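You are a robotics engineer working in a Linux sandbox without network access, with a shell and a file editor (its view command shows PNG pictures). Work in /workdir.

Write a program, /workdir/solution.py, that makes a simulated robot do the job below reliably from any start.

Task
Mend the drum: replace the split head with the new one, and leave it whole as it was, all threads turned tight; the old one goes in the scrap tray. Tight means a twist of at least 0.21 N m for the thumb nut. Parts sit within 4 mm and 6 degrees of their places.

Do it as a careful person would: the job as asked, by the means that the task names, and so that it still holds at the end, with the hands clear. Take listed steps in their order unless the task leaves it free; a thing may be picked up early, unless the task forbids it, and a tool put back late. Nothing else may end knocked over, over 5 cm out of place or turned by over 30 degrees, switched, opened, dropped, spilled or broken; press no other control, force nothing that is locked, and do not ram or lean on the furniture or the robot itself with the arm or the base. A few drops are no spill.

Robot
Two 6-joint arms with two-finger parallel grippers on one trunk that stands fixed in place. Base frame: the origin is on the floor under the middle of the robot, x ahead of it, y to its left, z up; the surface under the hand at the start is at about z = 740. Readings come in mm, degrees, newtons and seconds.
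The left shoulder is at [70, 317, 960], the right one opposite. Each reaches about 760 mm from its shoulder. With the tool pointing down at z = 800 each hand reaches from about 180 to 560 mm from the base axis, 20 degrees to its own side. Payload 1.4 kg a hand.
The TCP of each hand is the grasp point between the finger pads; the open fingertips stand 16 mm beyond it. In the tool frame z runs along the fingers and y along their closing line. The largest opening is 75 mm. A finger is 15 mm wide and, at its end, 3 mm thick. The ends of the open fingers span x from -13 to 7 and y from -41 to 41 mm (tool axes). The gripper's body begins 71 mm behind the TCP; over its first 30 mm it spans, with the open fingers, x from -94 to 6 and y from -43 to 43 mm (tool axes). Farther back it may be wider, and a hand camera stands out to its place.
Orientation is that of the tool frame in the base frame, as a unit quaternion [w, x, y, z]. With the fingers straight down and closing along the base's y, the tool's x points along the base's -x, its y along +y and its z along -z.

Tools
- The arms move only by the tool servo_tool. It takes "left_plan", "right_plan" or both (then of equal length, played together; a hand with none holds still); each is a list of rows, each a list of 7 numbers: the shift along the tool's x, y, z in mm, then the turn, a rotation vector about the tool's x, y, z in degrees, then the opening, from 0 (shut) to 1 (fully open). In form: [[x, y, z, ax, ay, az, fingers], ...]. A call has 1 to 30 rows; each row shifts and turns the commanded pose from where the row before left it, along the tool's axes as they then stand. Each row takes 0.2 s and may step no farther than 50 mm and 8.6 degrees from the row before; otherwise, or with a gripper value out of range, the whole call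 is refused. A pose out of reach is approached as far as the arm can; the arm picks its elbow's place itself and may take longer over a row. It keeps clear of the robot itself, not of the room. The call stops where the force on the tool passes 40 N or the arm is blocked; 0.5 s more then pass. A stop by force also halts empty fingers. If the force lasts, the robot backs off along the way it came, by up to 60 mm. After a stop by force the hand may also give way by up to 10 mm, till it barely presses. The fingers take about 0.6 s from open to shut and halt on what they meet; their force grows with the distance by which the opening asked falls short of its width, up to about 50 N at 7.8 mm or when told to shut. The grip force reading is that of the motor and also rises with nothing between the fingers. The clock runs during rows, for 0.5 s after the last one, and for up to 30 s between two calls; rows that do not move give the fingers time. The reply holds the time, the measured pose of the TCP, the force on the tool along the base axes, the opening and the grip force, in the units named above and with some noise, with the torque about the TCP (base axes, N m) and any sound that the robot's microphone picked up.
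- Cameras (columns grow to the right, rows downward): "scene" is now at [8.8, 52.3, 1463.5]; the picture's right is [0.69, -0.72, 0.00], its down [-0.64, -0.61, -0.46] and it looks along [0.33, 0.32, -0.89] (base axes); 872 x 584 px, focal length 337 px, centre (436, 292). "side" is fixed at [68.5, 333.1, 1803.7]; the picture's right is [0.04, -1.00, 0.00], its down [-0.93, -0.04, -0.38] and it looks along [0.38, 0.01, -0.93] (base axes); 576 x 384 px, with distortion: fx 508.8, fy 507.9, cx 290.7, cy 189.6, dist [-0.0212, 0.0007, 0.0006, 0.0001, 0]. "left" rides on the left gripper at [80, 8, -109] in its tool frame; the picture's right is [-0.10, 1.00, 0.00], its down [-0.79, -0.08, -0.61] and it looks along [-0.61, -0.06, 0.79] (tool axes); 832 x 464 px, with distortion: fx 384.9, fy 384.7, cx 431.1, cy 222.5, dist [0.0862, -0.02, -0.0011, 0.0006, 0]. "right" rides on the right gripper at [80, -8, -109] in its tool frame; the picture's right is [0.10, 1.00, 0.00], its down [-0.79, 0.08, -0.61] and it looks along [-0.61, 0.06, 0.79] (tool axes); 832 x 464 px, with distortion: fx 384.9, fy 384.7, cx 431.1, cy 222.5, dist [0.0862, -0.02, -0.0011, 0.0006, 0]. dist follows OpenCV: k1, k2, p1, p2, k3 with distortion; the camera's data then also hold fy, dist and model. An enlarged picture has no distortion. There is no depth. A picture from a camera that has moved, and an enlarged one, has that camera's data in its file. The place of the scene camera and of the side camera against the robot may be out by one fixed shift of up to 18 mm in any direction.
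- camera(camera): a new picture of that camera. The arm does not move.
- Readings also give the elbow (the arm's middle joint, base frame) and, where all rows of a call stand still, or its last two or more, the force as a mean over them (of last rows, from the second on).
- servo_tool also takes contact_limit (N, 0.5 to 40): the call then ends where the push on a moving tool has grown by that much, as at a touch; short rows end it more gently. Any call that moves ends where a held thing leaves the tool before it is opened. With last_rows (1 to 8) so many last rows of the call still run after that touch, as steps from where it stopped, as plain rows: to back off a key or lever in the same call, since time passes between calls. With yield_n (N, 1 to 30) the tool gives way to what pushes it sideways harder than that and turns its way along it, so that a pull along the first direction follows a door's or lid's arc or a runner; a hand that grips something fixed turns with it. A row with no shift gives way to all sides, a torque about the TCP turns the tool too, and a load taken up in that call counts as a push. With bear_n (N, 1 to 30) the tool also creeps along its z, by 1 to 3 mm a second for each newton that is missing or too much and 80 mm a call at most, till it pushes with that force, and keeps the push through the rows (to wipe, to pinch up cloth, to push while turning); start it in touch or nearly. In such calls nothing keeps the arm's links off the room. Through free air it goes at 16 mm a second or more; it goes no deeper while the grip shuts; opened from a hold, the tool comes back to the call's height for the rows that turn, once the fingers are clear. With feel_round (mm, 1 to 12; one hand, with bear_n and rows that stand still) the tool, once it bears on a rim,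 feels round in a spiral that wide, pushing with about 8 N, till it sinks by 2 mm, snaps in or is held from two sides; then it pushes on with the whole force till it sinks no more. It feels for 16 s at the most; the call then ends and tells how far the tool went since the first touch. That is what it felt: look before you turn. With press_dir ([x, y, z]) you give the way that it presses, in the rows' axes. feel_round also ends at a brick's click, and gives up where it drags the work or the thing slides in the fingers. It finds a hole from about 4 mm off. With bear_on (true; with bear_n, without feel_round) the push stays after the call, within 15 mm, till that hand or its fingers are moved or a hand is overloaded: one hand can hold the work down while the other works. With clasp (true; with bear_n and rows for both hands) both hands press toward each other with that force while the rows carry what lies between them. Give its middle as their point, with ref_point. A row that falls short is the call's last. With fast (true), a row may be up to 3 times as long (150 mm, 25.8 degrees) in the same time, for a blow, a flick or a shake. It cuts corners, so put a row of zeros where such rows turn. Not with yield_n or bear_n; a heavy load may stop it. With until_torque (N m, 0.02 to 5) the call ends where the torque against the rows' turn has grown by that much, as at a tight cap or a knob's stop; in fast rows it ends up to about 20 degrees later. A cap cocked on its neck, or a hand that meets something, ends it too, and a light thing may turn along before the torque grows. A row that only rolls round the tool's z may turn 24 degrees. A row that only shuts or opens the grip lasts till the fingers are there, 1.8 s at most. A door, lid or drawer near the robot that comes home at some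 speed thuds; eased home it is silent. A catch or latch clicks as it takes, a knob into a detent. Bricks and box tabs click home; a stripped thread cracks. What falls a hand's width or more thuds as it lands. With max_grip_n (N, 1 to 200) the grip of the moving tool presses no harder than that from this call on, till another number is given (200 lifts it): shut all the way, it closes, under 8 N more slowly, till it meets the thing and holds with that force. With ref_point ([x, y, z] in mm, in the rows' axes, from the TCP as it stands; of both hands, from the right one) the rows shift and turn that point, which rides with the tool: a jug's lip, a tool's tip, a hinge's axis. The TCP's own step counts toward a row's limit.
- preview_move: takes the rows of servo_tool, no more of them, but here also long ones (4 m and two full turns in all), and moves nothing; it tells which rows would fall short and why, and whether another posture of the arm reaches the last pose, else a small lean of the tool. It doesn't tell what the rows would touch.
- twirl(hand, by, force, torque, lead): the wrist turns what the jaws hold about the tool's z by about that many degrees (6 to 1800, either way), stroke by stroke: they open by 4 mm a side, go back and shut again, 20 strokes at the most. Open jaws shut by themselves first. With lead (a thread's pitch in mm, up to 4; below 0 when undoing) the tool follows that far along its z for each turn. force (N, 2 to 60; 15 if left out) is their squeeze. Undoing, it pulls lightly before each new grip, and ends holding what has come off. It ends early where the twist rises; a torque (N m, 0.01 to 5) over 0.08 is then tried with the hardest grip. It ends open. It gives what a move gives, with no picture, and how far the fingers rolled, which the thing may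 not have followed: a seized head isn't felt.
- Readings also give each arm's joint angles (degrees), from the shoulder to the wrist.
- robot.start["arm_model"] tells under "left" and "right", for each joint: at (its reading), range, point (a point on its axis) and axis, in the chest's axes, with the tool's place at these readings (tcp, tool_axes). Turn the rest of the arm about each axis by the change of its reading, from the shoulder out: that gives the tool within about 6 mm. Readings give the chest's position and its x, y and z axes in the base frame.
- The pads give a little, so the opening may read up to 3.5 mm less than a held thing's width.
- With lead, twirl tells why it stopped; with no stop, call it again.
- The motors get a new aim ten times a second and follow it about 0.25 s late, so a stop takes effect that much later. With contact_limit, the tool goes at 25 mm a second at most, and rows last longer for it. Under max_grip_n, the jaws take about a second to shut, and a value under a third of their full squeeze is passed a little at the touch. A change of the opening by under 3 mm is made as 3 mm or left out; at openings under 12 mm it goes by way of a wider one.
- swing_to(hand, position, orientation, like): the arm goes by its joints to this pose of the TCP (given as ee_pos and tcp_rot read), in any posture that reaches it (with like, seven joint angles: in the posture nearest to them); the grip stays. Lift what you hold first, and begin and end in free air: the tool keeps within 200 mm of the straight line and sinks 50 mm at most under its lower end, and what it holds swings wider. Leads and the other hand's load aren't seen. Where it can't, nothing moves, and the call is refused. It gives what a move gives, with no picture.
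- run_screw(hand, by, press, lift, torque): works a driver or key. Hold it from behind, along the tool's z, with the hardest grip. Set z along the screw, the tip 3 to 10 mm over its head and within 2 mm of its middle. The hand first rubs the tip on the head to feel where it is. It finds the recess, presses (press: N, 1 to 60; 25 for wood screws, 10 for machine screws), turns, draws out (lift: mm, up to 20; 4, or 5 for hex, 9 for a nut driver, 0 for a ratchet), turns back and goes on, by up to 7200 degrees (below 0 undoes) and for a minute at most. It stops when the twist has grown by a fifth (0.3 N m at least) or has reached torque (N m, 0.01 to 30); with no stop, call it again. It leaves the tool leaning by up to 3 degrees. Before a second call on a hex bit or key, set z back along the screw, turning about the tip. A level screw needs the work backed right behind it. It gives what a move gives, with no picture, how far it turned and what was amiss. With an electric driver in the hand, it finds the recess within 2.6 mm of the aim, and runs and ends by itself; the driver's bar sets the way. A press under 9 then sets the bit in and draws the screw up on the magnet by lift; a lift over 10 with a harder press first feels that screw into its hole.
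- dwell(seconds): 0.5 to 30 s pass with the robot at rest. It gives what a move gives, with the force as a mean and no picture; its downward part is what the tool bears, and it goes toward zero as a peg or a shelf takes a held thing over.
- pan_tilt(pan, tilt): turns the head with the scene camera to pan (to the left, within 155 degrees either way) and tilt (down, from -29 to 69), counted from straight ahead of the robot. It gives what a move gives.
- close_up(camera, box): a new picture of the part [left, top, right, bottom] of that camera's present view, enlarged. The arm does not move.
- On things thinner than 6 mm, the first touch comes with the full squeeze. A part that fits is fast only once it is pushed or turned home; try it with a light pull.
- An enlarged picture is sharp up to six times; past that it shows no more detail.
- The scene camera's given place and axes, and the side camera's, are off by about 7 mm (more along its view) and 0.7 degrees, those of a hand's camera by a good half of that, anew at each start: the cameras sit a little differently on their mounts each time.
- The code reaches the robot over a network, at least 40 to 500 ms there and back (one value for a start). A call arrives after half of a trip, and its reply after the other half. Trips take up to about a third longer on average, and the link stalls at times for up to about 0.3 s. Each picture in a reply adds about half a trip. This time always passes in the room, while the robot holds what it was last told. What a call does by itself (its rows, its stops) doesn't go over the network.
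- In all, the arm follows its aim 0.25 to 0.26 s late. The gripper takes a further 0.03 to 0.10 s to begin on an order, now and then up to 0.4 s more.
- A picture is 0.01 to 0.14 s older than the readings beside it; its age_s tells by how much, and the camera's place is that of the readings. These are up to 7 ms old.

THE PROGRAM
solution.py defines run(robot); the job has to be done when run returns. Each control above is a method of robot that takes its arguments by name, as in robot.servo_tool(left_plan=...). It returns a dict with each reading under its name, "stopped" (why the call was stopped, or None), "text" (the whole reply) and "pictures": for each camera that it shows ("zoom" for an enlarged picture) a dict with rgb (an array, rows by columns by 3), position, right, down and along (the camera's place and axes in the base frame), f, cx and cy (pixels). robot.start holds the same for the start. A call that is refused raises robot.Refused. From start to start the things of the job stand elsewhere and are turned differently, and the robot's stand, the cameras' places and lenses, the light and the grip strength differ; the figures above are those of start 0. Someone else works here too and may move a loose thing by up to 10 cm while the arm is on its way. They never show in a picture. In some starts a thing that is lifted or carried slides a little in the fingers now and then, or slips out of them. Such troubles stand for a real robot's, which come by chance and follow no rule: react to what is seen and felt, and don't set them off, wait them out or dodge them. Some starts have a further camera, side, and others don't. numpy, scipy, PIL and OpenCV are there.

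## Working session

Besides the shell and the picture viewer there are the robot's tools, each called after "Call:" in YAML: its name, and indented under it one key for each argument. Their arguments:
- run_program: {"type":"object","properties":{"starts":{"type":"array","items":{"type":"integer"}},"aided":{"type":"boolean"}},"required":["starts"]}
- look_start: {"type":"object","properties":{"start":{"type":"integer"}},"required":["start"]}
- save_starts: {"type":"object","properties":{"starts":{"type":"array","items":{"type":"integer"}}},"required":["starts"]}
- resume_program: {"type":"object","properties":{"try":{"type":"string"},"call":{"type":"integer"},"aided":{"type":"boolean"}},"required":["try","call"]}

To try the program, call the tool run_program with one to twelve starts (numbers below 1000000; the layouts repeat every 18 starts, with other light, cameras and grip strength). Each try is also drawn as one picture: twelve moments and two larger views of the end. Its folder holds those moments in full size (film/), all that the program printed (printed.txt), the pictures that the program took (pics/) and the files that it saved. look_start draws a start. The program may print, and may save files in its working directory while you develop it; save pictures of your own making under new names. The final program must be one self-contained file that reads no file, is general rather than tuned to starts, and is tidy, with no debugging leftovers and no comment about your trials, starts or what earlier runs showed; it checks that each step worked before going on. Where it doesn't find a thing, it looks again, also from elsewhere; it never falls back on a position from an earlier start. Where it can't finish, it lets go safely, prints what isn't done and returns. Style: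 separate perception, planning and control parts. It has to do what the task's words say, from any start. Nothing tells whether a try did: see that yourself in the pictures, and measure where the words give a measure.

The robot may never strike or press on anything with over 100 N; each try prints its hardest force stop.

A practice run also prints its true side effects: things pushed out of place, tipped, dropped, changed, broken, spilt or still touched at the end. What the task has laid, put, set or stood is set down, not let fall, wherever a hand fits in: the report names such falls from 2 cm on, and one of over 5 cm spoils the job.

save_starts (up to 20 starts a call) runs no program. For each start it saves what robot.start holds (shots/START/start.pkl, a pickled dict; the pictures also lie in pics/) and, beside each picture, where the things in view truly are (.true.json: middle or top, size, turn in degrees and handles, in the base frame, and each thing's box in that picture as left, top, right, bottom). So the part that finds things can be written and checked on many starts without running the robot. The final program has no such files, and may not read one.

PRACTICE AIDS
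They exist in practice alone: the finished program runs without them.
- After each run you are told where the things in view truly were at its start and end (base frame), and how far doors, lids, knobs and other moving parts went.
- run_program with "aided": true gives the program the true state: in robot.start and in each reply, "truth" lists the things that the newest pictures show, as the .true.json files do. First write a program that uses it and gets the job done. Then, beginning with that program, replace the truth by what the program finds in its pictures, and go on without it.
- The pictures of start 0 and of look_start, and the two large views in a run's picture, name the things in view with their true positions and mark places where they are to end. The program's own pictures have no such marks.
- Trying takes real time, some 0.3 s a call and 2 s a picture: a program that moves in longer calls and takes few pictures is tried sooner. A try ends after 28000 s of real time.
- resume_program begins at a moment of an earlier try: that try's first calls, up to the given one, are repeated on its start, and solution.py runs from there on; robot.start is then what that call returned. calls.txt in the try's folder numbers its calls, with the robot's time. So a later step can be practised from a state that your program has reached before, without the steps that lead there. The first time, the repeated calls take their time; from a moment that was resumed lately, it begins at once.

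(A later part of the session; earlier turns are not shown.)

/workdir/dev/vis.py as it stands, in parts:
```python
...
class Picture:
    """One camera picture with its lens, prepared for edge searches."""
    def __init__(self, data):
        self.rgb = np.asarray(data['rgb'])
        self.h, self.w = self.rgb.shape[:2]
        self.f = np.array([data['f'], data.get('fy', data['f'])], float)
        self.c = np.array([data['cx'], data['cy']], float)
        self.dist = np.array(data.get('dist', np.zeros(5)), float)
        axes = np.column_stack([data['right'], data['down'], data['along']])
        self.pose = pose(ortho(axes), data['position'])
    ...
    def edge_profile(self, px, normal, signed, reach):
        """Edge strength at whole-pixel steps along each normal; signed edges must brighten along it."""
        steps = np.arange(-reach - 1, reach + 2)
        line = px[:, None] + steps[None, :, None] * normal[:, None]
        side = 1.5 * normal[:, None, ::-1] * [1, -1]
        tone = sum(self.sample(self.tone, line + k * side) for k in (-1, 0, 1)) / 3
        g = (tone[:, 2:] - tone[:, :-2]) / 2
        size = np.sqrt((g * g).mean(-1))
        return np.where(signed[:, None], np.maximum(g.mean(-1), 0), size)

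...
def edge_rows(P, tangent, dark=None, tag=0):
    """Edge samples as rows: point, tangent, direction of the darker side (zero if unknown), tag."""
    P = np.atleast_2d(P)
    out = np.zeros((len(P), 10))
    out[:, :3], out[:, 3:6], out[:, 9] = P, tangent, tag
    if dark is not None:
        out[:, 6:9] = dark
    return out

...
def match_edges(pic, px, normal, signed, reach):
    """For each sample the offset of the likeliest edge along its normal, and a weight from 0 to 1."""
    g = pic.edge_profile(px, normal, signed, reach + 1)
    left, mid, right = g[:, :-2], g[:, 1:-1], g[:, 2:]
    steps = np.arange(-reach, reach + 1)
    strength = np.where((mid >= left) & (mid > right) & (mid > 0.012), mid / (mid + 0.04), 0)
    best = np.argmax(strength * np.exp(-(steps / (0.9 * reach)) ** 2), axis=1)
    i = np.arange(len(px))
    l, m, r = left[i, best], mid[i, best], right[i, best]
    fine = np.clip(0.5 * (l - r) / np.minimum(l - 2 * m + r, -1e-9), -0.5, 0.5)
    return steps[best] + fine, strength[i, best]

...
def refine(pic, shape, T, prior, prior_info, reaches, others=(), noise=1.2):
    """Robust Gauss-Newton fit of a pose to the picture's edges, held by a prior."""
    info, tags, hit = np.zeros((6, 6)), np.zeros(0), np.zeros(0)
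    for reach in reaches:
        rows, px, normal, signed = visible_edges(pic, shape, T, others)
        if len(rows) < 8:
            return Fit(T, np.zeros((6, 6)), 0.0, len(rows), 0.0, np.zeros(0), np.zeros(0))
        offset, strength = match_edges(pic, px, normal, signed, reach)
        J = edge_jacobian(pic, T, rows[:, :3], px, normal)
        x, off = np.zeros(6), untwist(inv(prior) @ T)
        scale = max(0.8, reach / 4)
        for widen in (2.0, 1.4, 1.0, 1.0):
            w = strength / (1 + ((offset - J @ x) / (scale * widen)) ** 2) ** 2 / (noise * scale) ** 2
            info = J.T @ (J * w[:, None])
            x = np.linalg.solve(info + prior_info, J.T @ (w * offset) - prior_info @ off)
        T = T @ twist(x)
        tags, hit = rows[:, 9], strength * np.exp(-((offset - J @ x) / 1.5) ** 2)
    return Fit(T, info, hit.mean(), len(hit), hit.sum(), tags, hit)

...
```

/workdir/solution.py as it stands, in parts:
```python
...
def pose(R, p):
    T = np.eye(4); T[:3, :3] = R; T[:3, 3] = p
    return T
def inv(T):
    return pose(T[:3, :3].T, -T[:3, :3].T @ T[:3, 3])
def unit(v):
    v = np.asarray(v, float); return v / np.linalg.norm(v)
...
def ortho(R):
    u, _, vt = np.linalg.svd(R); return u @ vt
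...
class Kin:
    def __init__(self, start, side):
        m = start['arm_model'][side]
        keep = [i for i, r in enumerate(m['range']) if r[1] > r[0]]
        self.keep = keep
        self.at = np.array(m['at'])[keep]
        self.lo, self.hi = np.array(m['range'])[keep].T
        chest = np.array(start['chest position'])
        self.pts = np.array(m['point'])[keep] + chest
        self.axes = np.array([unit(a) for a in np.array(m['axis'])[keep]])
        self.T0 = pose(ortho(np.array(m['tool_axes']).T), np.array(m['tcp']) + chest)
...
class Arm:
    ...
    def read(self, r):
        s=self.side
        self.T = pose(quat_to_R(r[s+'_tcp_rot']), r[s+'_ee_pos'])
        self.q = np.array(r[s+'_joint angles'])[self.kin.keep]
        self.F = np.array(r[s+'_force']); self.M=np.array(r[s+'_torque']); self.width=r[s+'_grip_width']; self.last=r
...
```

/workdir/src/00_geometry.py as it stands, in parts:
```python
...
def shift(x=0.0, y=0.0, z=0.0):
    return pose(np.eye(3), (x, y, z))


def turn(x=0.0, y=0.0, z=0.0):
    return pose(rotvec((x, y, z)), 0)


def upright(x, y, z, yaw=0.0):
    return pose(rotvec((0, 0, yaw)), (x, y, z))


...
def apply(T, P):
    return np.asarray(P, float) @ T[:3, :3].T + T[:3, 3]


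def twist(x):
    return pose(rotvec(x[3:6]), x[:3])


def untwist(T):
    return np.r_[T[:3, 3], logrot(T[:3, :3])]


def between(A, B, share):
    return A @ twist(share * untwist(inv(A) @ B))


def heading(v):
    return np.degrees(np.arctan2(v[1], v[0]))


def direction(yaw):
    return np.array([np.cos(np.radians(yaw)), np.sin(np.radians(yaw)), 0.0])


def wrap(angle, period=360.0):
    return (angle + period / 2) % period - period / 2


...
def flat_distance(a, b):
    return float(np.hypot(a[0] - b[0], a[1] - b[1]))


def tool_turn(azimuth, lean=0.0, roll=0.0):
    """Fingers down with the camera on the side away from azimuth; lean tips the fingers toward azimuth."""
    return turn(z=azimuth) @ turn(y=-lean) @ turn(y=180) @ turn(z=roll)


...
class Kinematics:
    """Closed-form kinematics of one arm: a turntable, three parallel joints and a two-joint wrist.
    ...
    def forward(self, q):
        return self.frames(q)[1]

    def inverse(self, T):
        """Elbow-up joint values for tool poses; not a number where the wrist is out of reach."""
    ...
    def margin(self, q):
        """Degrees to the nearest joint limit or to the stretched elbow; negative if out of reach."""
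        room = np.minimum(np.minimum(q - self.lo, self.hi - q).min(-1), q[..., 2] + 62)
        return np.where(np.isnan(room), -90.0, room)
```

```bash
cd /workdir; cat > src/10_edges.py <<'EOF'


# ======================================================================================
# Perception: fitting the edges of known shapes to a picture
# ======================================================================================

class Picture:
    """One camera picture with its lens, prepared for edge searches."""

    def __init__(self, data):
        self.rgb = np.asarray(data["rgb"])
        self.h, self.w = self.rgb.shape[:2]
        self.f = np.array([data["f"], data.get("fy", data["f"])], float)
        self.c = np.array([data["cx"], data["cy"]], float) - 0.5
        self.dist = np.array(data.get("dist", np.zeros(5)), float)
        self.pose = pose(ortho(np.column_stack([data["right"], data["down"], data["along"]])), data["position"])
        self.tone = cv2.GaussianBlur(np.log(self.rgb.astype(np.float32) + 40), (0, 0), 0.8)
        self.blocked = np.zeros((self.h, self.w), np.uint8)
        self._maps = {}

    def project(self, P):
        z = np.maximum(P[..., 2], 1.0)
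        x, y = np.clip(P[..., 0] / z, -9, 9), np.clip(P[..., 1] / z, -9, 9)
        k1, k2, p1, p2 = self.dist[:4]
        r2 = np.minimum(x * x + y * y, 2.0)
        k = 1 + k1 * r2 + k2 * r2 * r2
        u = x * k + 2 * p1 * x * y + p2 * (r2 + 2 * x * x)
        v = y * k + 2 * p2 * x * y + p1 * (r2 + 2 * y * y)
        return np.stack([u, v], -1) * self.f + self.c

    def rays(self, px):
        K = np.array([[self.f[0], 0, self.c[0]], [0, self.f[1], self.c[1]], [0, 0, 1]])
        xy = cv2.undistortPoints(np.asarray(px, float).reshape(-1, 1, 2), K, self.dist)[:, 0]
        return np.column_stack([xy, np.ones(len(xy))])

    def block(self, points, grow=4):
        """Exclude the convex hull of camera-frame points from all searches."""
        hull = cv2.convexHull(np.rint(self.project(points)).astype(np.int32))
        cv2.fillConvexPoly(self.blocked, hull, 1)
        cv2.polylines(self.blocked, [hull], True, 1, 2 * int(grow * self.f[0] / 385) + 1)

    def free(self, px, margin=3):
        ok = (px > margin).all(1) & (px[:, 0] < self.w - 1 - margin) & (px[:, 1] < self.h - 1 - margin)
        i = np.rint(px[ok]).astype(int)
        ok[ok] = self.blocked[i[:, 1], i[:, 0]] == 0
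        return ok

    @staticmethod
    def sample(image, px):
        px = px.astype(np.float32)
        return cv2.remap(image, px[..., 0], px[..., 1], cv2.INTER_LINEAR, borderMode=cv2.BORDER_REPLICATE)

    def edge_profile(self, px, normal, signed, reach):
        """Edge strength at whole-pixel steps along each normal; signed edges must brighten along it."""
        steps = np.arange(-reach - 1, reach + 2)
        line = px[:, None] + steps[None, :, None] * normal[:, None]
        side = 1.5 * normal[:, None, ::-1] * [1, -1]
        tone = sum(self.sample(self.tone, line + k * side) for k in (-1, 0, 1)) / 3
        g = (tone[:, 2:] - tone[:, :-2]) / 2
        return np.where(signed[:, None], np.maximum(g.mean(-1), 0), np.sqrt((g * g).mean(-1)))

    def edge_maps(self, cell):
        """Coarse maps of edge strength, one for each of 16 directions, tolerant to shifts of one cell."""
        if cell not in self._maps:
            grey = cv2.GaussianBlur(self.tone.mean(-1), (0, 0), 0.7)
            gx, gy = cv2.Sobel(grey, cv2.CV_32F, 1, 0) / 8, cv2.Sobel(grey, cv2.CV_32F, 0, 1) / 8
            size = np.hypot(gx, gy) + 1e-6
            strength = size / (size + 0.04) * (self.blocked == 0) * (size > 0.012)
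            angle = np.arctan2(gy, gx) * np.float32(8 / np.pi)
            maps = []
            for k in range(16):
                m = strength * np.maximum(1.3 - np.abs(wrap(angle - k, 16)), 0).clip(0, 1)
                m = cv2.dilate(m.astype(np.float32), np.ones((cell | 1, cell | 1), np.uint8))
                maps.append(cv2.GaussianBlur(m, (0, 0), cell / 2)[::cell, ::cell])
            self._maps[cell] = np.array(maps)
        return self._maps[cell]


def edge_rows(P, tangent, dark=None, tag=0):
    """Edge samples as rows: point, tangent, direction of the darker side (zero if unknown), tag."""
    out = np.zeros((len(P), 10))
    out[:, :3], out[:, 3:6], out[:, 9] = P, tangent, tag
    if dark is not None:
        out[:, 6:9] = dark
    return out


def moved_rows(T, rows):
    R = T[:3, :3].T
    return np.hstack([apply(T, rows[:, :3]), rows[:, 3:6] @ R, rows[:, 6:9] @ R, rows[:, 9:]])


def circle(r, z, step=3.0, dark=None, tag=0):
    """Samples of a level circle; dark is the (radial, vertical) direction of its darker side."""
    a = np.linspace(0, 2 * np.pi, max(8, int(2 * np.pi * r / step)), endpoint=False)
    out = np.column_stack([np.cos(a), np.sin(a), 0 * a])
    side = None if dark is None else dark[0] * out + dark[1] * UP
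    return edge_rows(r * out + z * UP, np.column_stack([-out[:, 1], out[:, 0], 0 * a]), side, tag)


def polyline(points, step=2.0, dark=None, tag=0):
    points, rows = np.array(points, float), []
    for a, b in zip(points[:-1], points[1:]):
        n = max(1, int(np.linalg.norm(b - a) / step))
        rows.append(edge_rows(a + ((np.arange(n) + 0.5) / n)[:, None] * (b - a), unit(b - a), dark, tag))
    return np.vstack(rows)


def outline(profile, eye, step=2.0, dark=0, tag=0, ends=(True, True)):
    """Silhouette of a convex turned body, given as (radius, height) from the bottom up; dark=1: darker inside."""
    profile = np.array(profile, float)
    d = np.diff(profile, axis=0)
    normals = np.vstack([[0, -1], np.column_stack([d[:, 1], -d[:, 0]]), [0, 1]])
    rows = [np.zeros((0, 10))]
    for i, (r, z) in enumerate(profile):
        if (i > 0 or ends[0]) and (i < len(profile) - 1 or ends[1]):
            c = circle(r, z, step, tag=tag)
            away = c[:, :2] @ eye[:2] / r - r
            facing = [n[0] * away + n[1] * (eye[2] - z) > 0 for n in normals[i:i + 2]]
            rows.append(c[facing[0] != facing[1]])
    for (r0, z0), (r1, z1), n in zip(profile[:-1], profile[1:], normals[1:-1]):
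        cos = (r0 - n[1] * (eye[2] - z0) / n[0]) / max(np.hypot(*eye[:2]), 1e-6)
        if abs(cos) < 1:
            for way in (-1, 1):
                u = direction(heading(eye) + way * np.degrees(np.arccos(cos)))
                rows.append(polyline([r0 * u + z0 * UP, r1 * u + z1 * UP], step, tag=tag))
    rows = np.vstack(rows)
    rows[:, 6:9] = dark * (profile[:, 1].mean() * UP - rows[:, :3]) / 10
    return rows


def behind_cylinder(P, eye, r, z0, z1, hollow=False):
    d = eye - P
    a = np.maximum((d[:, :2] ** 2).sum(1), 1e-9)
    b = (P[:, :2] * d[:, :2]).sum(1) / a
    disc = b * b - ((P[:, :2] ** 2).sum(1) - r * r) / a
    root = np.sqrt(np.maximum(disc, 0))
    t0, t1 = -b - root, -b + root
    dz = np.where(np.abs(d[:, 2]) < 1e-6, 1e-6, d[:, 2])
    s0, s1 = (z0 - P[:, 2]) / dz, (z1 - P[:, 2]) / dz
    s0, s1 = np.maximum(np.minimum(s0, s1), 0), np.minimum(np.maximum(s0, s1), 1)
    if hollow:
        return (disc > 0) & (((t0 > s0) & (t0 < s1)) | ((t1 > s0) & (t1 < s1)))
    return (disc > 0) & (np.maximum(t0, s0) < np.minimum(t1, s1))


def behind_box(P, eye, lo, hi):
    d = np.where(np.abs(eye - P) < 1e-6, 1e-6, eye - P)
    s0, s1 = (lo - P) / d, (hi - P) / d
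    return np.maximum(np.minimum(s0, s1).max(1), 0) < np.minimum(np.maximum(s0, s1).min(1), 1)


def visible_edges(pic, shape, T, others=()):
    """Unhidden edge samples of a shape at T; others are (shape, pose) in the way, all in the camera's frame."""
    eye = inv(T)[:3, 3]
    rows = shape.edges(eye)
    P = apply(T, rows[:, :3])
    rows = rows[pic.free(pic.project(P)) & (P[:, 2] > 25)]
    rows = rows[~shape.hides(rows[:, :3], eye)]
    for other, at in others:
        rows = rows[~other.hides(apply(inv(at) @ T, rows[:, :3]), inv(at)[:3, 3])]
    P = apply(T, rows[:, :3])
    px = pic.project(P)
    tangent = pic.project(P + 0.1 * rows[:, 3:6] @ T[:3, :3].T) - px
    normal = tangent[:, ::-1] * [1, -1] / np.maximum(np.linalg.norm(tangent, axis=1, keepdims=True), 1e-9)
    toward_dark = ((pic.project(P + 0.1 * rows[:, 6:9] @ T[:3, :3].T) - px) * normal).sum(1)
    normal[toward_dark > 0] *= -1
    return rows, px, normal, rows[:, 6:9].any(1)


def match_edges(pic, px, normal, signed, reach):
    """For each sample the offset of the likeliest edge along its normal, and a weight from 0 to 1."""
    g = pic.edge_profile(px, normal, signed, reach + 1)
    left, mid, right = g[:, :-2], g[:, 1:-1], g[:, 2:]
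    steps = np.arange(-reach, reach + 1)
    strength = np.where((mid >= left) & (mid > right) & (mid > 0.012), mid / (mid + 0.04), 0)
    best = np.argmax(strength * np.exp(-(steps / (0.9 * reach)) ** 2), axis=1)
    i = np.arange(len(px))
    a, b, c = left[i, best], mid[i, best], right[i, best]
    return steps[best] + np.clip(0.5 * (a - c) / np.minimum(a - 2 * b + c, -1e-9), -0.5, 0.5), strength[i, best]


def edge_jacobian(pic, T, points, px, normal):
    P = apply(T, points)
    grad = np.column_stack([((pic.project(P + 0.05 * axis) - px) * normal).sum(1) / 0.05 for axis in T[:3, :3].T])
    return np.hstack([grad, np.cross(points, grad) * np.pi / 180])


class Fit:
    """A fitted pose with its information matrix and how well each edge sample was matched."""

    def __init__(self, T, info=None, tags=(), hits=(), surprise=0.0):
        self.T, self.surprise = T, surprise
        self.info = np.zeros((6, 6)) if info is None else info
        self.tags, self.hits = np.asarray(tags), np.asarray(hits)
        self.count, self.found = len(self.hits), float(self.hits.sum())
        self.support = self.found / max(self.count, 1)
        self.merit = self.found / (self.count + 15) * np.exp(-surprise / 400)

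    def support_of(self, *tags):
        hits = self.hits[np.isin(self.tags, tags)]
        return float(hits.sum()) / (len(hits) + 2)


def refine(pic, shape, T, prior, prior_info, reaches, others=()):
    """Robust Gauss-Newton fit of a pose to the picture's edges, held by a prior."""
    for reach in reaches:
        rows, px, normal, signed = visible_edges(pic, shape, T, others)
        if len(rows) < 8:
            return Fit(T)
        offset, strength = match_edges(pic, px, normal, signed, reach)
        J = edge_jacobian(pic, T, rows[:, :3], px, normal)
        x, off = np.zeros(6), untwist(inv(prior) @ T)
        scale = max(0.8, reach / 4)
        for widen in (2.0, 1.4, 1.0, 1.0):
            w = strength / (1 + ((offset - J @ x) / (scale * widen)) ** 2) ** 2 / (1.5 * scale) ** 2
            info = J.T @ (J * w[:, None])
            x = np.linalg.solve(info + prior_info, J.T @ (w * offset) - prior_info @ off)
        T = T @ twist(x)
    hits = strength * np.exp(-((offset - J @ x) / 1.5) ** 2)
    return Fit(T, info, rows[:, 9], hits, (off + x) @ prior_info @ (off + x))


def best_shifts(pic, shape, T, radius, cell, others):
    """(score, pose) for the two shifts of the shape's picture, within radius pixels, that match best."""
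    rows, px, normal, signed = visible_edges(pic, shape, T, others)
    if len(rows) < 8:
        return []
    n = int(radius / cell) + 1
    maps = np.pad(pic.edge_maps(cell), ((0, 0), (n + 1, n + 1), (n + 1, n + 1)))
    way = np.rint(np.arctan2(normal[:, 1], normal[:, 0]) * 8 / np.pi).astype(int) % 16
    score = np.zeros((2 * n + 1, 2 * n + 1), np.float32)
    for (u, v), k, one_way in zip(np.rint(px / cell).astype(int) + 1, way, signed):
        window = np.s_[v:v + 2 * n + 1, u:u + 2 * n + 1]
        score += maps[k][window] if one_way else 0.6 * np.maximum(maps[k][window], maps[k - 8][window])
    peaks = np.argwhere(score >= cv2.dilate(score, np.ones((5, 5), np.uint8)))
    peaks = peaks[np.argsort(-score[peaks[:, 0], peaks[:, 1]])[:2]]
    middle, distance = px.mean(0), np.linalg.norm(apply(T, rows[:, :3].mean(0)))
    out = []
    for v, u in peaks:
        a, b = (unit(r) for r in pic.rays([middle, middle + cell * np.array([u - n, v - n])]))
        out.append((score[v, u] / (len(rows) + 15), shift(*(distance * (b - a))) @ T))
    return out


def locate(pic, shape, guess, cov, others=()):
    """The pose of a shape in the camera's frame, searched as widely as the guess's covariance asks for."""
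    prior_info = np.linalg.inv(cov)
    rows, px, normal, _ = visible_edges(pic, shape, guess, others)
    if len(rows) < 8:
        return Fit(guess)
    J = edge_jacobian(pic, guess, rows[:, :3], px, normal)
    spread = np.sqrt(np.percentile(((J @ cov) * J).sum(1), 90))
    fits = [refine(pic, shape, guess, guess, prior_info, reaches, others) for reaches in ((10, 7, 5, 3, 3), (4, 3, 3))]
    if spread > 3:
        rng = np.random.default_rng(0)
        draws = rng.multivariate_normal(np.zeros(6), cov, int(np.clip(spread, 6, 30)))
        cell = int(np.clip(spread / 3, 2, 5))
        starts = []
        for x in [np.zeros(6), *draws]:
            starts += best_shifts(pic, shape, guess @ twist(x), min(3 * spread, 150), cell, others)
        starts.sort(key=lambda start: -start[0])
        reaches = (12, 9, 6, 4, 3, 3) if cell > 3 else (6, 4, 3, 3)
        fits += [refine(pic, shape, T, guess, prior_info, reaches, others) for _, T in starts[:6]]
    best = max(fits, key=lambda fit: fit.merit)
    return refine(pic, shape, best.T, guess, prior_info, (4, 3, 3), others)
EOF
cat > src/20_shapes.py <<'EOF'


# ======================================================================================
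# Perception: the shapes of the parts
# ======================================================================================

TABLE = 740.0
ROD_CIRCLE, ROD_TOP = 99.0, 86.0
HEAD_SEAT, HOOP_SEAT, NUT_SEAT = 60.8, 68.8, 71.8       # undersides of the parts above the table
HEAD_RADIUS, HEAD_HEIGHT = 84.5, 16.0
HOOP_WALL, HOOP_HEIGHT = 82.6, 24.0
NUT_HEIGHT, KNOB_RADIUS, KNOB_FOOT = 37.2, 14.1, 23.3
RIM, FLANGE, EAR, KNOB, BARREL, FILM, RING, ROD, LUG, SHELL = range(10)
QUARTERS = [turn(z=90 * i) for i in range(4)]


class Group:
    """Shapes that move as one; the muted ones only hide the others."""

    def __init__(self, parts, muted=()):
        self.parts, self.muted = list(parts), list(muted)

    def edges(self, eye):
        return np.vstack([moved_rows(T, shape.edges(apply(inv(T), eye))) for shape, T in self.parts])

    def hides(self, P, eye):
        hidden = np.zeros(len(P), bool)
        for shape, T in self.parts + self.muted:
            hidden |= shape.hides(apply(inv(T), P), apply(inv(T), eye))
        return hidden


class Nut:
    """Thumb nut; the origin is the middle of the barrel's open end."""

    def edges(self, eye):
        r = KNOB_RADIUS
        knob = [(r - 1, KNOB_FOOT), (r, KNOB_FOOT + 1), (r, NUT_HEIGHT - 2.1), (r - 2.1, NUT_HEIGHT)]
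        return np.vstack([outline(knob, eye, 1.5, dark=1, tag=KNOB),
                          outline([(6.6, 0), (6.6, KNOB_FOOT)], eye, 1.5, tag=BARREL, ends=(True, False))])

    def hides(self, P, eye):
        return (behind_cylinder(P, eye, 13.2, KNOB_FOOT + 0.5, NUT_HEIGHT - 1.5)
                | behind_cylinder(P, eye, 6.2, 0.3, KNOB_FOOT))


class Hoop:
    """Hoop with four ears; the origin is the middle of its underside."""

    def __init__(self):
        ear = polyline([(89, -10, 3), (109, -10, 3), (109, 10, 3), (89, 10, 3)], tag=EAR)
        self.rows = np.vstack([circle(81.1, HOOP_HEIGHT, dark=(1, 0), tag=RIM),
                               circle(84.1, HOOP_HEIGHT, dark=(-1, 0), tag=RIM),
                               circle(89, 3, 5, tag=FLANGE), circle(89, 0, 5, tag=FLANGE),
                               *(moved_rows(T, ear) for T in QUARTERS)])

    def edges(self, eye):
        return self.rows

    def hides(self, P, eye):
        hidden = np.zeros(len(P), bool)
        for r, z0, z1 in ((81.6, 0, 23.5), (83.6, 0, 23.5), (86, 0.4, 2.6), (88.4, 0.4, 2.6)):
            hidden |= behind_cylinder(P, eye, r, z0, z1, hollow=True)
        for T in QUARTERS:
            hidden |= behind_box(apply(T, P), apply(T, eye), (85, -9.6, 0.4), (108.6, 9.6, 2.6))
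        return hidden


class Head:
    """Drum head: a film over a ring; the origin is the middle of the ring's underside."""

    def __init__(self):
        self.rows = np.vstack([circle(78.9, HEAD_HEIGHT, dark=(1, -1), tag=FILM),
                               circle(HEAD_RADIUS, 8, 4, tag=RING), circle(HEAD_RADIUS, 0, 4, tag=RING)])

    def edges(self, eye):
        return self.rows

    def hides(self, P, eye):
        return behind_cylinder(P, eye, 78.4, 1, HEAD_HEIGHT - 0.3) | behind_cylinder(P, eye, 84, 0.3, 7.7)


class Shell:
    """Drum shell with its foot, lugs and rods; the origin is on the table under its middle."""

    def edges(self, eye):
        rows = [circle(84, 0, 5, dark=(-1, 0), tag=SHELL)]
        for T in QUARTERS:
            at = T @ shift(ROD_CIRCLE)
            rows.append(moved_rows(at, outline([(3, 46), (3, ROD_TOP)], apply(inv(at), eye), tag=ROD, ends=(False, True))))
        return np.vstack(rows)

    def hides(self, P, eye):
        hidden = behind_cylinder(P, eye, 75.5, 0, 74.5) | behind_cylinder(P, eye, 83.5, 0.3, 5)
        for T in QUARTERS:
            hidden |= behind_box(apply(T, P), apply(T, eye), (76, -6.5, 24), (105, 6.5, 44))
        return hidden


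class Fingers:
    """Both fingers at an opening, in the tool's frame."""

    SECTIONS = ((16, -5, 2.7), (1.5, -18, 5.2), (-11, -27, 7.4), (-48, -62, 22.4), (-62, -94, 22.8))  # z, -x end, thickness

    def __init__(self, width):
        self.half = width / 2

    def edges(self, eye):
        rows = []
        for s in (-1, 1):
            back = [(6, s * (self.half + t), z) for z, _, t in self.SECTIONS[:4]]
            face = [(x, s * self.half, z) for z, x in ((16, 6), (16, -5), (1.5, -18))]
            rows += [polyline(back, 1.0, dark=(0, -s, 0)), polyline(face, 1.5, dark=(0, s, 0)),
                     polyline([(6, s * self.half, 16), back[0]], 0.4, dark=(0, 0, -1), tag=1)]
        return np.vstack(rows)

    def hides(self, P, eye):
        return np.zeros(len(P), bool)

    def hulls(self):
        """Convex pieces that together hold the fingers and the gripper's body."""
        out = [np.array([(x, y, z) for x in (6, -94) for y in (-62, 62) for z in (-61, -85)], float)]
        for s in (-1, 1):
            corners = [[(x, s * (self.half + y), z) for x in (6, x0) for y in (0, t)] for z, x0, t in self.SECTIONS]
            out += [np.array(a + b, float) for a, b in zip(corners[:-1], corners[1:])]
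        return out


NUT, HOOP, HEAD, BARE_SHELL = Nut(), Hoop(), Head(), Shell()


def rod_pose(i, height=0.0):
    return QUARTERS[i] @ shift(ROD_CIRCLE, 0, height)


def drum_shape(head=True, hoop=True, nuts=(), unsure=()):
    """The drum with the parts that are on it; unsure parts (shape, pose) only hide the others."""
    parts = [(BARE_SHELL, np.eye(4))] + [(NUT, rod_pose(i, NUT_SEAT)) for i in nuts]
    parts += [(HEAD, shift(z=HEAD_SEAT))] * head + [(HOOP, shift(z=HOOP_SEAT))] * hoop
    return Group(parts, unsure)
EOF
cat > src/30_estimate.py <<'EOF'


# ======================================================================================
# Perception: where the hands and the things truly are
# ======================================================================================

class Estimator:
    """Kalman filter over each arm's errors and the places (x, y, yaw) of things that stand level.
    An arm's errors: joint offsets, a shift and turn of its base, of its hand, and the joints' play."""

    JOINTS, BASE, HAND, PLAY, SIZE = slice(0, 6), slice(6, 12), slice(12, 18), slice(18, 24), 24
    PLAY_SIZE = np.array([0.1, 0.04, 0.04, 0.08, 0.08, 0.08])
    PRIOR = np.r_[1.5, 1.5, 1.5, 4, 4, 3, 6, 6, 6, 1.2, 1.2, 1, 4, 4, 4, 1.5, 1.5, 2, PLAY_SIZE]
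    PICTURE_NOISE = np.diag(np.array([0.12, 0.12, 0.12, 0.05, 0.05, 0.05]) ** 2)

    def __init__(self):
        self.x, self.P = np.zeros(0), np.zeros((0, 0))
        self.slots, self.kin = {}, {}

    def _slot(self, name, value, sigma):
        if name not in self.slots:
            self.slots[name] = np.arange(len(self.x), len(self.x) + len(value))
            self.x, self.P = np.pad(self.x, (0, len(value))), np.pad(self.P, (0, len(value)))
        i = self.slots[name]
        self.x[i], self.P[i], self.P[:, i] = value, 0, 0
        self.P[i, i] = np.square(sigma)

    def add_arm(self, side, kin):
        """The errors are large in angle but leave the fingertips near their read place, which ties them together."""
        self.kin[side] = kin
        self._slot(side, np.zeros(self.SIZE), self.PRIOR)
        q, i = np.array([0, 25, -10, 70, 0, 0.0]), self.slots[side]
        H = self._jacobian(lambda x: self.tool(side, q, x), self.x, i)[:3]
        gain = self.P @ H.T @ np.linalg.inv(H @ self.P @ H.T + 10 ** 2 * np.eye(3))
        self.P -= gain @ H @ self.P

    def put(self, name, T, sigma=(10, 10, 5)):
        self._slot(name, [T[0, 3], T[1, 3], heading(T[:, 0])], sigma)

    def doubt(self, name, mm, degrees):
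        i = self.slots[name]
        self.P[i, i] += np.square([mm, mm, degrees])

    def place(self, name, height=0.0, x=None):
        px, py, yaw = (self.x if x is None else x)[self.slots[name]]
        return upright(px, py, TABLE + height, yaw)

    def _errors(self, side, x=None):
        e = (self.x if x is None else x)[self.slots[side]]
        at = shift(*self.kin[side].base)
        return e[self.JOINTS] + e[self.PLAY], at @ twist(e[self.BASE]) @ inv(at), twist(e[self.HAND])

    def tool(self, side, q, x=None):
        """True tool pose at read joint values."""
        offsets, base, hand = self._errors(side, x)
        return base @ self.kin[side].forward(q + offsets) @ hand

    def joints(self, side, T):
        """Read joint values that put the tool truly at T."""
        offsets, base, hand = self._errors(side)
        return self.kin[side].inverse(inv(base) @ T @ inv(hand)) - offsets

    def arm_moved(self, side, change):
        """The play in a joint is forgotten as the joint moves, and the other errors drift a little."""
        i = self.slots[side]
        keep = np.exp(-np.abs(change) / 3.0)
        play = i[self.PLAY]
        self.x[play] *= keep
        self.P[play] *= keep[:, None]
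        self.P[:, play] *= keep
        self.P[play, play] += self.PLAY_SIZE ** 2 * (1 - keep ** 2)
        self.P[i[self.JOINTS], i[self.JOINTS]] += 0.02 ** 2 * min(np.abs(change).max() / 45, 1)

    @staticmethod
    def _jacobian(function, x, indices):
        H, back = np.zeros((6, len(x))), inv(function(x))
        for i in indices:
            step = x.copy()
            step[i] += 0.01
            D = back @ function(step)
            H[:, i] = np.r_[D[:3, 3], np.degrees([D[2, 1], D[0, 2], D[1, 0]])] / 0.01
        return H

    def _view(self, side, q, mount, name, height):
        def seen(x):
            return inv(self.tool(side, q, x) @ mount) @ self.place(name, height, x)
        return seen, np.r_[self.slots[side], self.slots[name]]

    def expect(self, side, q, mount, name, height=0.0):
        """Pose and covariance of a thing in the frame of a hand's camera."""
        seen, indices = self._view(side, q, mount, name, height)
        H = self._jacobian(seen, self.x, indices)
        return seen(self.x), H @ self.P @ H.T + self.PICTURE_NOISE

    def observe(self, side, q, mount, name, height, fit):
        """Take in a fit that was made with expect's result as its prior."""
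        seen, indices = self._view(side, q, mount, name, height)
        x = self.x
        for _ in range(3):
            H = self._jacobian(seen, x, indices)
            precision = np.linalg.inv(H @ self.P @ H.T + self.PICTURE_NOISE)
            gain = self.P @ H.T @ precision
            x = self.x + gain @ (untwist(inv(seen(x)) @ fit.T) + H @ (x - self.x))
        self.x = x
        self.P = self.P - gain @ H @ self.P + gain @ np.linalg.inv(fit.info + precision) @ gain.T
        self.P = (self.P + self.P.T) / 2
EOF
cat > src/50_arm.py <<'EOF'


# ======================================================================================
# Control: one arm
# ======================================================================================

class Arm:
    """Moves a hand to true poses: it undoes the estimated errors and leads each joint by its friction."""

    FRICTION = np.array([0.25, 0.6, 0.7, 0.4, 0.35, 0.35])
    SAG = np.array([0, -0.12, 0, 0, 0, 0])
    FULL_WIDTH = 75.0

    def __init__(self, robot, side, estimator):
        self.robot, self.side, self.estimator = robot, side, estimator
        self.kin = Kinematics(robot.start, side)
        estimator.add_arm(side, self.kin)
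        self.q = None
        self._read(robot.start)
        self.command, self.aim, self.way = self.q.copy(), self.q.copy(), np.zeros(6)
        self.opening = self.width
        self.given_mounts = [inv(self.kin.forward(self.q)) @ Picture(robot.start["pictures"][side]).pose]
        self.mount = self.given_mounts[0]

    def _read(self, reply):
        name = self.side + "_"
        R = Rotation.from_quat(reply[name + "tcp_rot"], scalar_first=True).as_matrix()
        q = self.kin.inverse(pose(R, reply[name + "ee_pos"]))
        if self.q is not None:
            self.estimator.arm_moved(self.side, q - self.q)
        self.q, self.reply = q, reply
        self.force = np.array(reply.get(name + "mean force", reply[name + "force"]))
        self.torque = np.array(reply[name + "torque"])
        self.width = reply[name + "grip_width"]

    @property
    def tool(self):
        return self.estimator.tool(self.side, self.q)

    @property
    def camera(self):
        return self.tool @ self.mount

    def joints(self, T):
        return self.estimator.joints(self.side, T)

    def reaches(self, T, margin=2.0):
        return self.kin.margin(self.joints(T)) > margin

    def picture(self, box=None, masked=True):
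        """A picture from the hand's camera, and the joint values at that moment."""
        if box is None:
            pic = Picture(self.robot.camera(camera=self.side)["pictures"][self.side])
        else:
            pic = Picture(self.robot.close_up(camera=self.side, box=[int(v) for v in box])["pictures"]["zoom"])
        first = self.given_mounts[0]
        self.given_mounts.append(inv(self.kin.forward(self.q)) @ pic.pose)
        given = first @ twist(np.median([untwist(inv(first) @ T) for T in self.given_mounts], axis=0))
        self.q = self.kin.inverse(pic.pose @ inv(given))
        if masked:
            for hull in Fingers(self.width).hulls():
                pic.block(apply(inv(self.mount), hull))
        return pic

    def _send(self, commands, openings, **options):
        """Play commanded joint values as rows; returns why the robot stopped early, or None."""
        most = 3.0 if options.get("fast") else 1.0
        rows, ends, at = [], [], self.kin.forward(self.command)
        for q, opening in zip(commands, openings):
            goal = self.kin.forward(q)
            step = untwist(inv(at) @ goal)
            count = int(max(np.linalg.norm(step[:3]) / 49, np.linalg.norm(step[3:]) / 8.5) / most) + 1
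            for k in range(count, 0, -1):
                step = untwist(inv(at) @ goal) / k
                at = at @ twist(step)
                rows.append([*np.round(step, 4).tolist(), float(np.clip(opening / self.FULL_WIDTH, 0, 1))])
                ends.append((at, opening))
        for i in range(0, len(rows), 30):
            self._read(self.robot.servo_tool(**{self.side + "_plan": rows[i:i + 30]}, **options))
            at, self.opening = ends[min(i + 30, len(rows)) - 1]
            self.command = self.kin.inverse(at)
            if self.reply["stopped"]:
                self.command, self.aim = self.q + self.SAG + self.way * self.FRICTION, self.q.copy()
                return self.reply["stopped"]
        return None

    def play(self, path, openings=None, **options):
        """Follow read joint values, each joint led by its friction in the way that it is going."""
        commands = []
        for q in path:
            change = q - self.aim
            self.way = np.where(np.abs(change) > 0.03, np.sign(change), self.way)
            self.aim = np.where(np.abs(change) > 0.03, q, self.aim)
            commands.append(q + self.SAG + self.way * self.FRICTION)
        return self._send(commands, [self.opening] * len(path) if openings is None else openings, **options)

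    def glide(self, T, step=25.0, angle=6.0, rest=1, **options):
        """Go straight to a true pose."""
        start = self.estimator.tool(self.side, self.aim)
        move = untwist(inv(start) @ T)
        count = int(max(np.linalg.norm(move[:3]) / step, np.linalg.norm(move[3:]) / angle)) + 1
        path = self.joints(np.array([between(start, T, (k + 1) / count) for k in range(count)]))
        return self.play([*path, *[path[-1]] * rest], **options)

    def swing(self, goal, step=35.0, angle=7.5, rest=1, opening=None):
        """Go by the joints to read joint values, starting and ending gently."""
        poses = self.kin.forward(np.linspace(self.aim, goal, 9))
        moves = np.array([untwist(inv(a) @ b) for a, b in zip(poses[:-1], poses[1:])])
        count = int(8 * max(np.linalg.norm(moves[:, :3], axis=1).max() / step,
                            np.linalg.norm(moves[:, 3:], axis=1).max() / angle)) + 2
        speed = np.minimum(np.minimum(np.arange(count), np.arange(count)[::-1]) + 1, 2.0)
        path = [self.aim + share * (goal - self.aim) for share in np.cumsum(speed) / speed.sum()] + [goal] * rest
        return self.play(path, None if opening is None else [opening] * len(path))

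    def settle(self, T, tolerance=0.5, tries=5):
        """Nudge the joints that stick short of a true pose; returns the distance that is left."""
        for _ in range(tries):
            goal = self.joints(T)
            miss = untwist(inv(self.tool) @ T)
            if np.linalg.norm(miss[:3]) < tolerance and np.linalg.norm(miss[3:]) < max(0.6, tolerance):
                break
            error = goal - self.q
            lead = np.clip(self.command - self.q - self.SAG, -2 * self.FRICTION, 2 * self.FRICTION)
            way = np.sign(error)
            lead_wanted = way * np.maximum(lead * way, 0.75 * self.FRICTION)
            nudge = np.abs(error) > np.array([0.04, 0.06, 0.06, 0.08, 0.08, 0.15])
            self.way, self.aim = np.where(nudge, way, self.way), goal
            command = np.where(nudge, goal + self.SAG + lead_wanted, self.command)
            self._send([command] * 2, [self.opening] * 2)
        return float(np.linalg.norm(self.tool[:3, 3] - T[:3, 3]))

    def grip(self, opening, **options):
        """Set the fingers' opening in mm with the arm at rest; returns the width that they reach."""
        self._send([self.command] * 2, [opening] * 2, **options)
        return self.width
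EOF
cat > dev/devlib.py <<'EOF'


# ---- development only
import pickle as _pickle, time as _time
np.set_printoptions(precision=2, suppress=True, linewidth=220)
LOG=[]; _notes=open('notes.txt','w')
def note(*a): print(*a,file=_notes,flush=True)
class Logged:
    def __init__(self, robot):
        self._r=robot; self.start=robot.start; self.Refused=robot.Refused; self.n=0; self.t0=_time.time(); self.truth=robot.start.get('truth')
        LOG.append(('start',{}, self._strip(robot.start)))
    def _strip(self,r):
        o={k:v for k,v in r.items() if k!='pictures'}
        o['pictures']={c:{a:b for a,b in p.items() if a!='rgb'} for c,p in r.get('pictures',{}).items()}
        return o
    def __getattr__(self,name):
        f=getattr(self._r,name)
        def g(**kw):
            r=f(**kw); self.n+=1; Logged.count=self.n
            LOG.append((name,kw,self._strip(r)))
            self.truth=r.get('truth',self.truth)
            extra=[l for l in r['text'].split('\n') if not l.startswith(('left_','right_','t:','chest','head pan','left joints','right joints'))]
            if name not in ('camera','close_up') and (extra or r.get('stopped')): note('   #',self.n,name,r.get('stopped'),extra)
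            return r
        return g
Logged.count=0
def dump(): _pickle.dump(LOG,open('log.pkl','wb'))
def draw(pic,shape,T,others=(),img=None,col=None):
    if img is None: img=np.ascontiguousarray(pic.rgb[...,::-1]).copy()
    rows,px,n,s=visible_edges(pic,shape,T,others)
    cols=[(0,0,255),(0,255,0),(255,0,0),(255,0,255),(255,255,0),(0,160,255)]
    for r,p in zip(rows,px):
        cv2.circle(img,tuple(np.rint(p*16).astype(int)),12,col or cols[int(r[9])%6],-1,cv2.LINE_AA,4)
    return img
def things(robot,name):
    t=robot.truth; t=t['things'] if isinstance(t,dict) else t
    return [x for x in t if x['name']==name and 'centre' in x]
def show(arm,tag='',T=None):
    note(tag,'#',Logged.count,'t',arm.reply['t'],'p',arm.tool[:3,3].round(1),*(('miss',(arm.tool[:3,3]-T[:3,3]).round(1)) if T is not None else ()),'lead',(arm.command-arm.q).round(2),'F',arm.force.round(1),'M',arm.torque,'w',arm.width,arm.reply[arm.side+'_grip_force'])
EOF
cat > dev/explib2.py <<'EOF'
def view_pose(arm,target,az,lean,dist,ang=24,roll=0):
    R=tool_turn(az,lean,roll)[:3,:3]; d=np.array([-np.sin(np.radians(ang)),0,np.cos(np.radians(ang))])
    return pose(R,np.array(target)-R@(arm.mount[:3,3]+dist*d))
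def look(arm,name,shape,height=0.0,tag='',box=None,update=True,others=()):
    est=arm.estimator; pic=arm.picture(box)
    guess,cov=est.expect(arm.side,arm.q,arm.mount,name,height)
    t=_time.time(); fit=locate(pic,shape,guess,cov,others)
    note('look',tag,'#',Logged.count,'sup %.2f n %d surprise %.1f'%(fit.support,fit.count,fit.surprise),'d',untwist(inv(guess)@fit.T),'sig',np.sqrt(np.diag(cov)),'%.1fs'%(_time.time()-t))
    cv2.imwrite(f'o{Logged.count:04d}.jpg',draw(pic,shape,fit.T,others))
    if update and fit.support>0.25: est.observe(arm.side,arm.q,arm.mount,name,height,fit)
    return fit
def cal_fingers(arm):
    pic=arm.picture(masked=False)
    fit=locate(pic,Fingers(arm.width),inv(arm.given_mounts[0]),np.diag(np.array([4,4,4,.3,.3,.3])**2))
    arm.mount=inv(fit.T); note('fingers',fit.support,untwist(arm.mount),untwist(arm.given_mounts[0]))
    cv2.imwrite(f'o{Logged.count:04d}.jpg',draw(pic,Fingers(arm.width),fit.T))
def calibrate(arm,shape):
    est=arm.estimator; C=est.place('drum')[:3,3]+[0,0,80]; az0=heading(C-arm.kin.base); first=True
    for az,lean,dist,roll in ((0,10,330,0),(45,15,270,0),(80,5,300,10),(0,35,250,0),(-45,15,270,0),(-80,5,300,-10),(-10,0,250,0)):
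        T=view_pose(arm,C,az0+az,lean,dist,28,roll)
        if not arm.reaches(T,3): note('skip',az,lean); continue
        arm.swing(arm.joints(T),rest=2)
        if first: cal_fingers(arm); first=False
        look(arm,'drum',shape)
    note('errors',est.x[est.slots[arm.side]],est.x[est.slots['drum']])
def run(robot):
    robot=Logged(robot)
    try: main(robot)
    finally: dump(); note('real',_time.time()-robot.t0)
EOF
cat > dev/e4.py <<'EOF'
def main(robot):
    est=Estimator(); L=Arm(robot,'left',est)
    d=things(robot,'small drum shell')[0]
    est.put('drum',upright(d['centre'][0],d['centre'][1],0,d['yaw']+45),(1,1,.5))
    calibrate(L,drum_shape(nuts=range(4)))
    D=est.place('drum')
    i=min(range(4),key=lambda i:flat_distance((D@rod_pose(i))[:3,3],L.kin.base))
    p=(D@rod_pose(i,103.5))[:3,3]; az=heading(p-L.kin.base)
    T=shift(*p)@tool_turn(az,0)@inv(shift(-1,0,10))
    L.swing(L.joints(shift(z=30)@T),opening=50); show(L,'above',shift(z=30)@T)
    look(L,'drum',drum_shape(nuts=range(4)))
    L.settle(shift(z=30)@T); show(L,'settled',shift(z=30)@T)
    L.glide(T,step=8); show(L,'down',T); L.settle(T); show(L,'settled',T)
    look(L,'drum',drum_shape(nuts=range(4))); L.settle(T); show(L,'settled',T)
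    L.grip(0,max_grip_n=20); show(L,'grip',T); robot.camera(camera='left')
    for k in range(6):
        r=robot.twirl(hand='left',by=-360,force=25,lead=-1.0); L._read(r); show(L,'twirl',T)
        note([l for l in r['text'].split('\n') if 'joint' in l])
        robot.camera(camera='left'); note(things(robot,'thumb nut'),things(robot,'small drum shell'))
        if L.width<30: break
EOF
cat > build.sh <<'EOF'
#!/bin/bash
# usage: build.sh [dev files...]
cd /workdir; cat src/*.py "$@" > solution.py; python3 -c "import ast;ast.parse(open('solution.py').read())"
EOF
chmod +x build.sh; ./build.sh dev/devlib.py dev/explib2.py dev/e4.py
```

```text
(no output)
```

Call:
run_program:
  starts: [0]
  aided: true

```text
start 0: the program ran to its end; ended at 134 s after 39 calls; force stops 0; side effects: wd nut is still touched; picture: runs/006_start0/film.png
truly, at the start (base frame, mm): new head middle [545.0, 660.0, 779.0], turned -63.0 degrees; drum hoop middle [390.0, 350.0, 821.0], turned -90.0 degrees; thumb nut middle [460.0, 280.0, 831.0], turned -90.0 degrees; thumb nut middle [460.0, 420.0, 831.0], turned -90.0 degrees; thumb nut middle [320.0, 420.0, 831.0], turned -90.0 degrees; thumb nut middle [320.0, 280.0, 831.0], turned -90.0 degrees; split head middle [390.0, 350.0, 809.0], turned -90.0 degrees; scrap tray top [451.0, 56.0, 744.0], turned -92.0 degrees; scrap tray middle [451.0, 56.0, 755.0], turned -92.0 degrees; small drum shell middle [390.0, 350.0, 783.0], turned -90.0 degrees
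truly, at the end (base frame, mm): new head middle [545.0, 660.0, 779.0], turned -63.0 degrees; drum hoop middle [390.0, 349.0, 821.0], turned -90.0 degrees; thumb nut middle [460.0, 280.0, 831.0], turned -90.0 degrees; thumb nut middle [459.0, 420.0, 831.0], turned -90.0 degrees; thumb nut middle [319.0, 419.0, 831.0], turned -90.0 degrees; thumb nut middle [320.0, 279.0, 831.0], turned 24.0 degrees; split head middle [390.0, 349.0, 809.0], turned -90.0 degrees; scrap tray top [451.0, 56.0, 744.0], turned -92.0 degrees; small drum shell middle [390.0, 349.0, 783.0], turned -90.0 degrees; scrap tray middle [451.0, 56.0, 755.0], turned -92.0 degrees; leaflet middle [759.0, 233.0, 873.0], turned -92.0 degrees
```

```bash
cd /workdir; cat runs/006_start0/notes.txt | cut -c1-900
```

```text
fingers 0.890298945047308 [  77.9     0.53 -107.01  -27.94  -31.11   91.81] [  80.86    8.25 -110.35  -28.49  -31.27   91.94]
look  # 3 sup 0.64 n 951 surprise 5.0 d [-23.82 -12.13 -13.23  -2.92   5.28   1.22] sig [21.37 20.67 10.01  3.42  3.54  3.95] 0.9s
look  # 5 sup 0.64 n 932 surprise 6.7 d [-1.28  5.93  4.7   1.31  0.81 -0.22] sig [6.44 6.28 2.29 1.31 1.17 0.27] 0.6s
look  # 7 sup 0.61 n 931 surprise 7.3 d [-0.37 -1.48  1.61 -0.08 -0.04  0.42] sig [1.89 1.97 0.98 0.23 0.26 0.21] 0.5s
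look  # 9 sup 0.65 n 863 surprise 3.8 d [-2.05  0.67 -0.08  0.06  0.04  0.11] sig [1.7  1.63 0.97 0.24 0.31 0.25] 0.5s
look  # 11 sup 0.59 n 926 surprise 4.2 d [-2.19  0.54 -0.45 -0.14  0.06  0.15] sig [1.39 1.32 0.65 0.24 0.25 0.16] 0.1s
look  # 13 sup 0.61 n 966 surprise 2.7 d [-0.64 -0.58 -0.33  0.03  0.17 -0.15] sig [1.09 1.18 0.46 0.2  0.15 0.16] 0.1s
look  # 15 sup 0.52 n 809 surprise 1.4 d [-0.52 -0.48  0.09 -0.02  0.13 -0.07] sig [0.93 0.92 0.42 0.14 0.14 0.16] 0.1s
errors [  0.56  -0.25  -0.27  -4.57  -2.93   1.37 -19.99   1.33   0.86   0.07   0.14   0.3    0.44   0.37  -1.36  -0.02  -0.56   0.36   0.02  -0.    -0.01  -0.05  -0.04  -0.02] [390.56 349.96 -45.1 ]
above # 16 t 24.9 p [318.6 279.9 884.2] miss [-0.8 -0.2  0.7] lead [-0.25 -0.67  0.78 -0.65  0.37 -0.19] F [3.1 0.7 1.1] M [-0.04  0.05  0.03] w 49.9 0.1
look  # 17 sup 0.59 n 860 surprise 6.4 d [ 1.36 -1.11 -0.7  -0.15 -0.22 -0.11] sig [1.07 0.84 0.45 0.14 0.17 0.16] 0.1s
settled # 22 t 30.3 p [318.8 280.5 882.7] miss [-0.7  0.3 -0.8] lead [ 0.14 -0.58 -0.73 -0.18 -0.29 -0.24] F [-1.   0.2 -1.9] M [ 0.02  0.02 -0.04] w 49.9 0.1
down # 23 t 31.9 p [317.6 280.2 853.5] miss [-1.8  0.  -0. ] lead [ 0.16  0.75  0.33 -0.39 -0.25 -0.03] F [2.4 0.5 1. ] M [ 0.05  0.08 -0.04] w 49.9 0.0
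settled # 28 t 36.9 p [319.2 280.1 854.4] miss [-0.2 -0.1  0.9] lead [ 0.23  0.55 -0.38 -0.58 -0.29  0.24] F [-3.7 -0.3 -0.5] M [ 0.   -0.01 -0.01] w 49.9 0.1
look  # 29 sup 0.52 n 613 surprise 1.6 d [-0.77  0.11 -0.14 -0.06  0.05  0.04] sig [0.79 0.66 0.39 0.11 0.12 0.12] 0.1s
settled # 33 t 41.2 p [319.2 280.4 853.2] miss [-0.2  0.3 -0.3] lead [-0.14  0.5  -0.45 -0.41 -0.4  -0.33] F [-3.   0.2  0.2] M [ 0.05  0.01 -0.01] w 49.9 0.2
grip # 34 t 43.2 p [319.3 279.4 853. ] miss [-0.1 -0.7 -0.5] lead [-0.1   0.55 -0.55 -0.24 -0.17 -0.18] F [-1.8  0.3  0.1] M [ 0.01 -0.01  0.01] w 28.1 18.6
   # 36 twirl None ['fingers rolled: -115.0', 'strokes: 4']
twirl # 36 t 107.1 p [320.1 280.2 852.7] miss [ 0.7  0.1 -0.8] lead [ -9.18  10.82 -13.66   3.92  -0.57  89.35] F [ 0.2 -0.  -0.1] M [ 0.01 -0.02  0.  ] w 74.5 0.0
['left_joint angles: [-3.9, 8.6, 0.0, 126.7, 48.9, 92.9, 91.1]', 'right_joint angles: [49.8, 28.5, 0.0, 68.1, 83.2, 89.7, 49.5]']
[{'name': 'thumb nut', 'centre': [460.0, 280.0, 831.0], 'size': [29.0, 29.0, 37.0], 'yaw': -90.0, 'tilt': 0, 'foot_top_z': [812.0, 849.0]}, {'name': 'thumb nut', 'centre': [459.0, 420.0, 831.0], 'size': [29.0, 29.0, 37.0], 'yaw': -90.0, 'tilt': 0, 'foot_top_z': [812.0, 849.0]}, {'name': 'thumb nut', 'centre': [319.0, 419.0, 831.0], 'size': [29.0, 29.0, 37.0], 'yaw': -90.0, 'tilt': 0, 'foot_top_z': [812.0, 849.0]}, {'name': 'thumb nut', 'centre': [320.0, 279.0, 831.0], 'size': [29.0, 29.0, 37.0], 'yaw': 23.0, 'tilt': 0, 'foot_top_z': [813.0, 850.0]}] [{'name': 'small drum shell', 'centre': [390.0, 349.0, 783.0], 'size': [168.0, 168.0, 86.0], 'yaw': -90.0, 'tilt': 0, 'foot_top_z': [740.0, 826.0]}]
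   # 38 twirl the arm has no room for the strokes ['fingers rolled: -3.0', 'strokes: 3', 'stopped: the arm has no room for the strokes']
twirl # 38 t 133.6 p [318.5 282.3 851.9] miss [-1.   2.1 -1.6] lead [ -8.79  14.52 -18.16   4.21  -0.44 115.66] F [ 2.9 -1.9 -0.1] M [0.15 0.02 0.01] w 28.1 25.0
['left_joint angles: [-3.5, 5.0, 0.0, 131.1, 48.7, 92.8, 117.4]', 'right_joint angles: [49.8, 28.5, 0.0, 68.1, 83.2, 89.7, 49.5]']
[{'name': 'thumb nut', 'centre': [460.0, 280.0, 831.0], 'size': [29.0, 29.0, 37.0], 'yaw': -90.0, 'tilt': 0, 'foot_top_z': [812.0, 849.0]}, {'name': 'thumb nut', 'centre': [459.0, 420.0, 831.0], 'size': [29.0, 29.0, 37.0], 'yaw': -90.0, 'tilt': 0, 'foot_top_z': [812.0, 849.0]}, {'name': 'thumb nut', 'centre': [319.0, 419.0, 831.0], 'size': [29.0, 29.0, 37.0], 'yaw': -90.0, 'tilt': 0, 'foot_top_z': [812.0, 849.0]}, {'name': 'thumb nut', 'centre': [320.0, 279.0, 831.0], 'size': [29.0, 29.0, 37.0], 'yaw': 24.0, 'tilt': 0, 'foot_top_z': [813.0, 850.0]}] [{'name': 'small drum shell', 'centre': [390.0, 349.0, 783.0], 'size': [168.0, 168.0, 86.0], 'yaw': -90.0, 'tilt': 0, 'foot_top_z': [740.0, 826.0]}]
real 149.96529722213745
```

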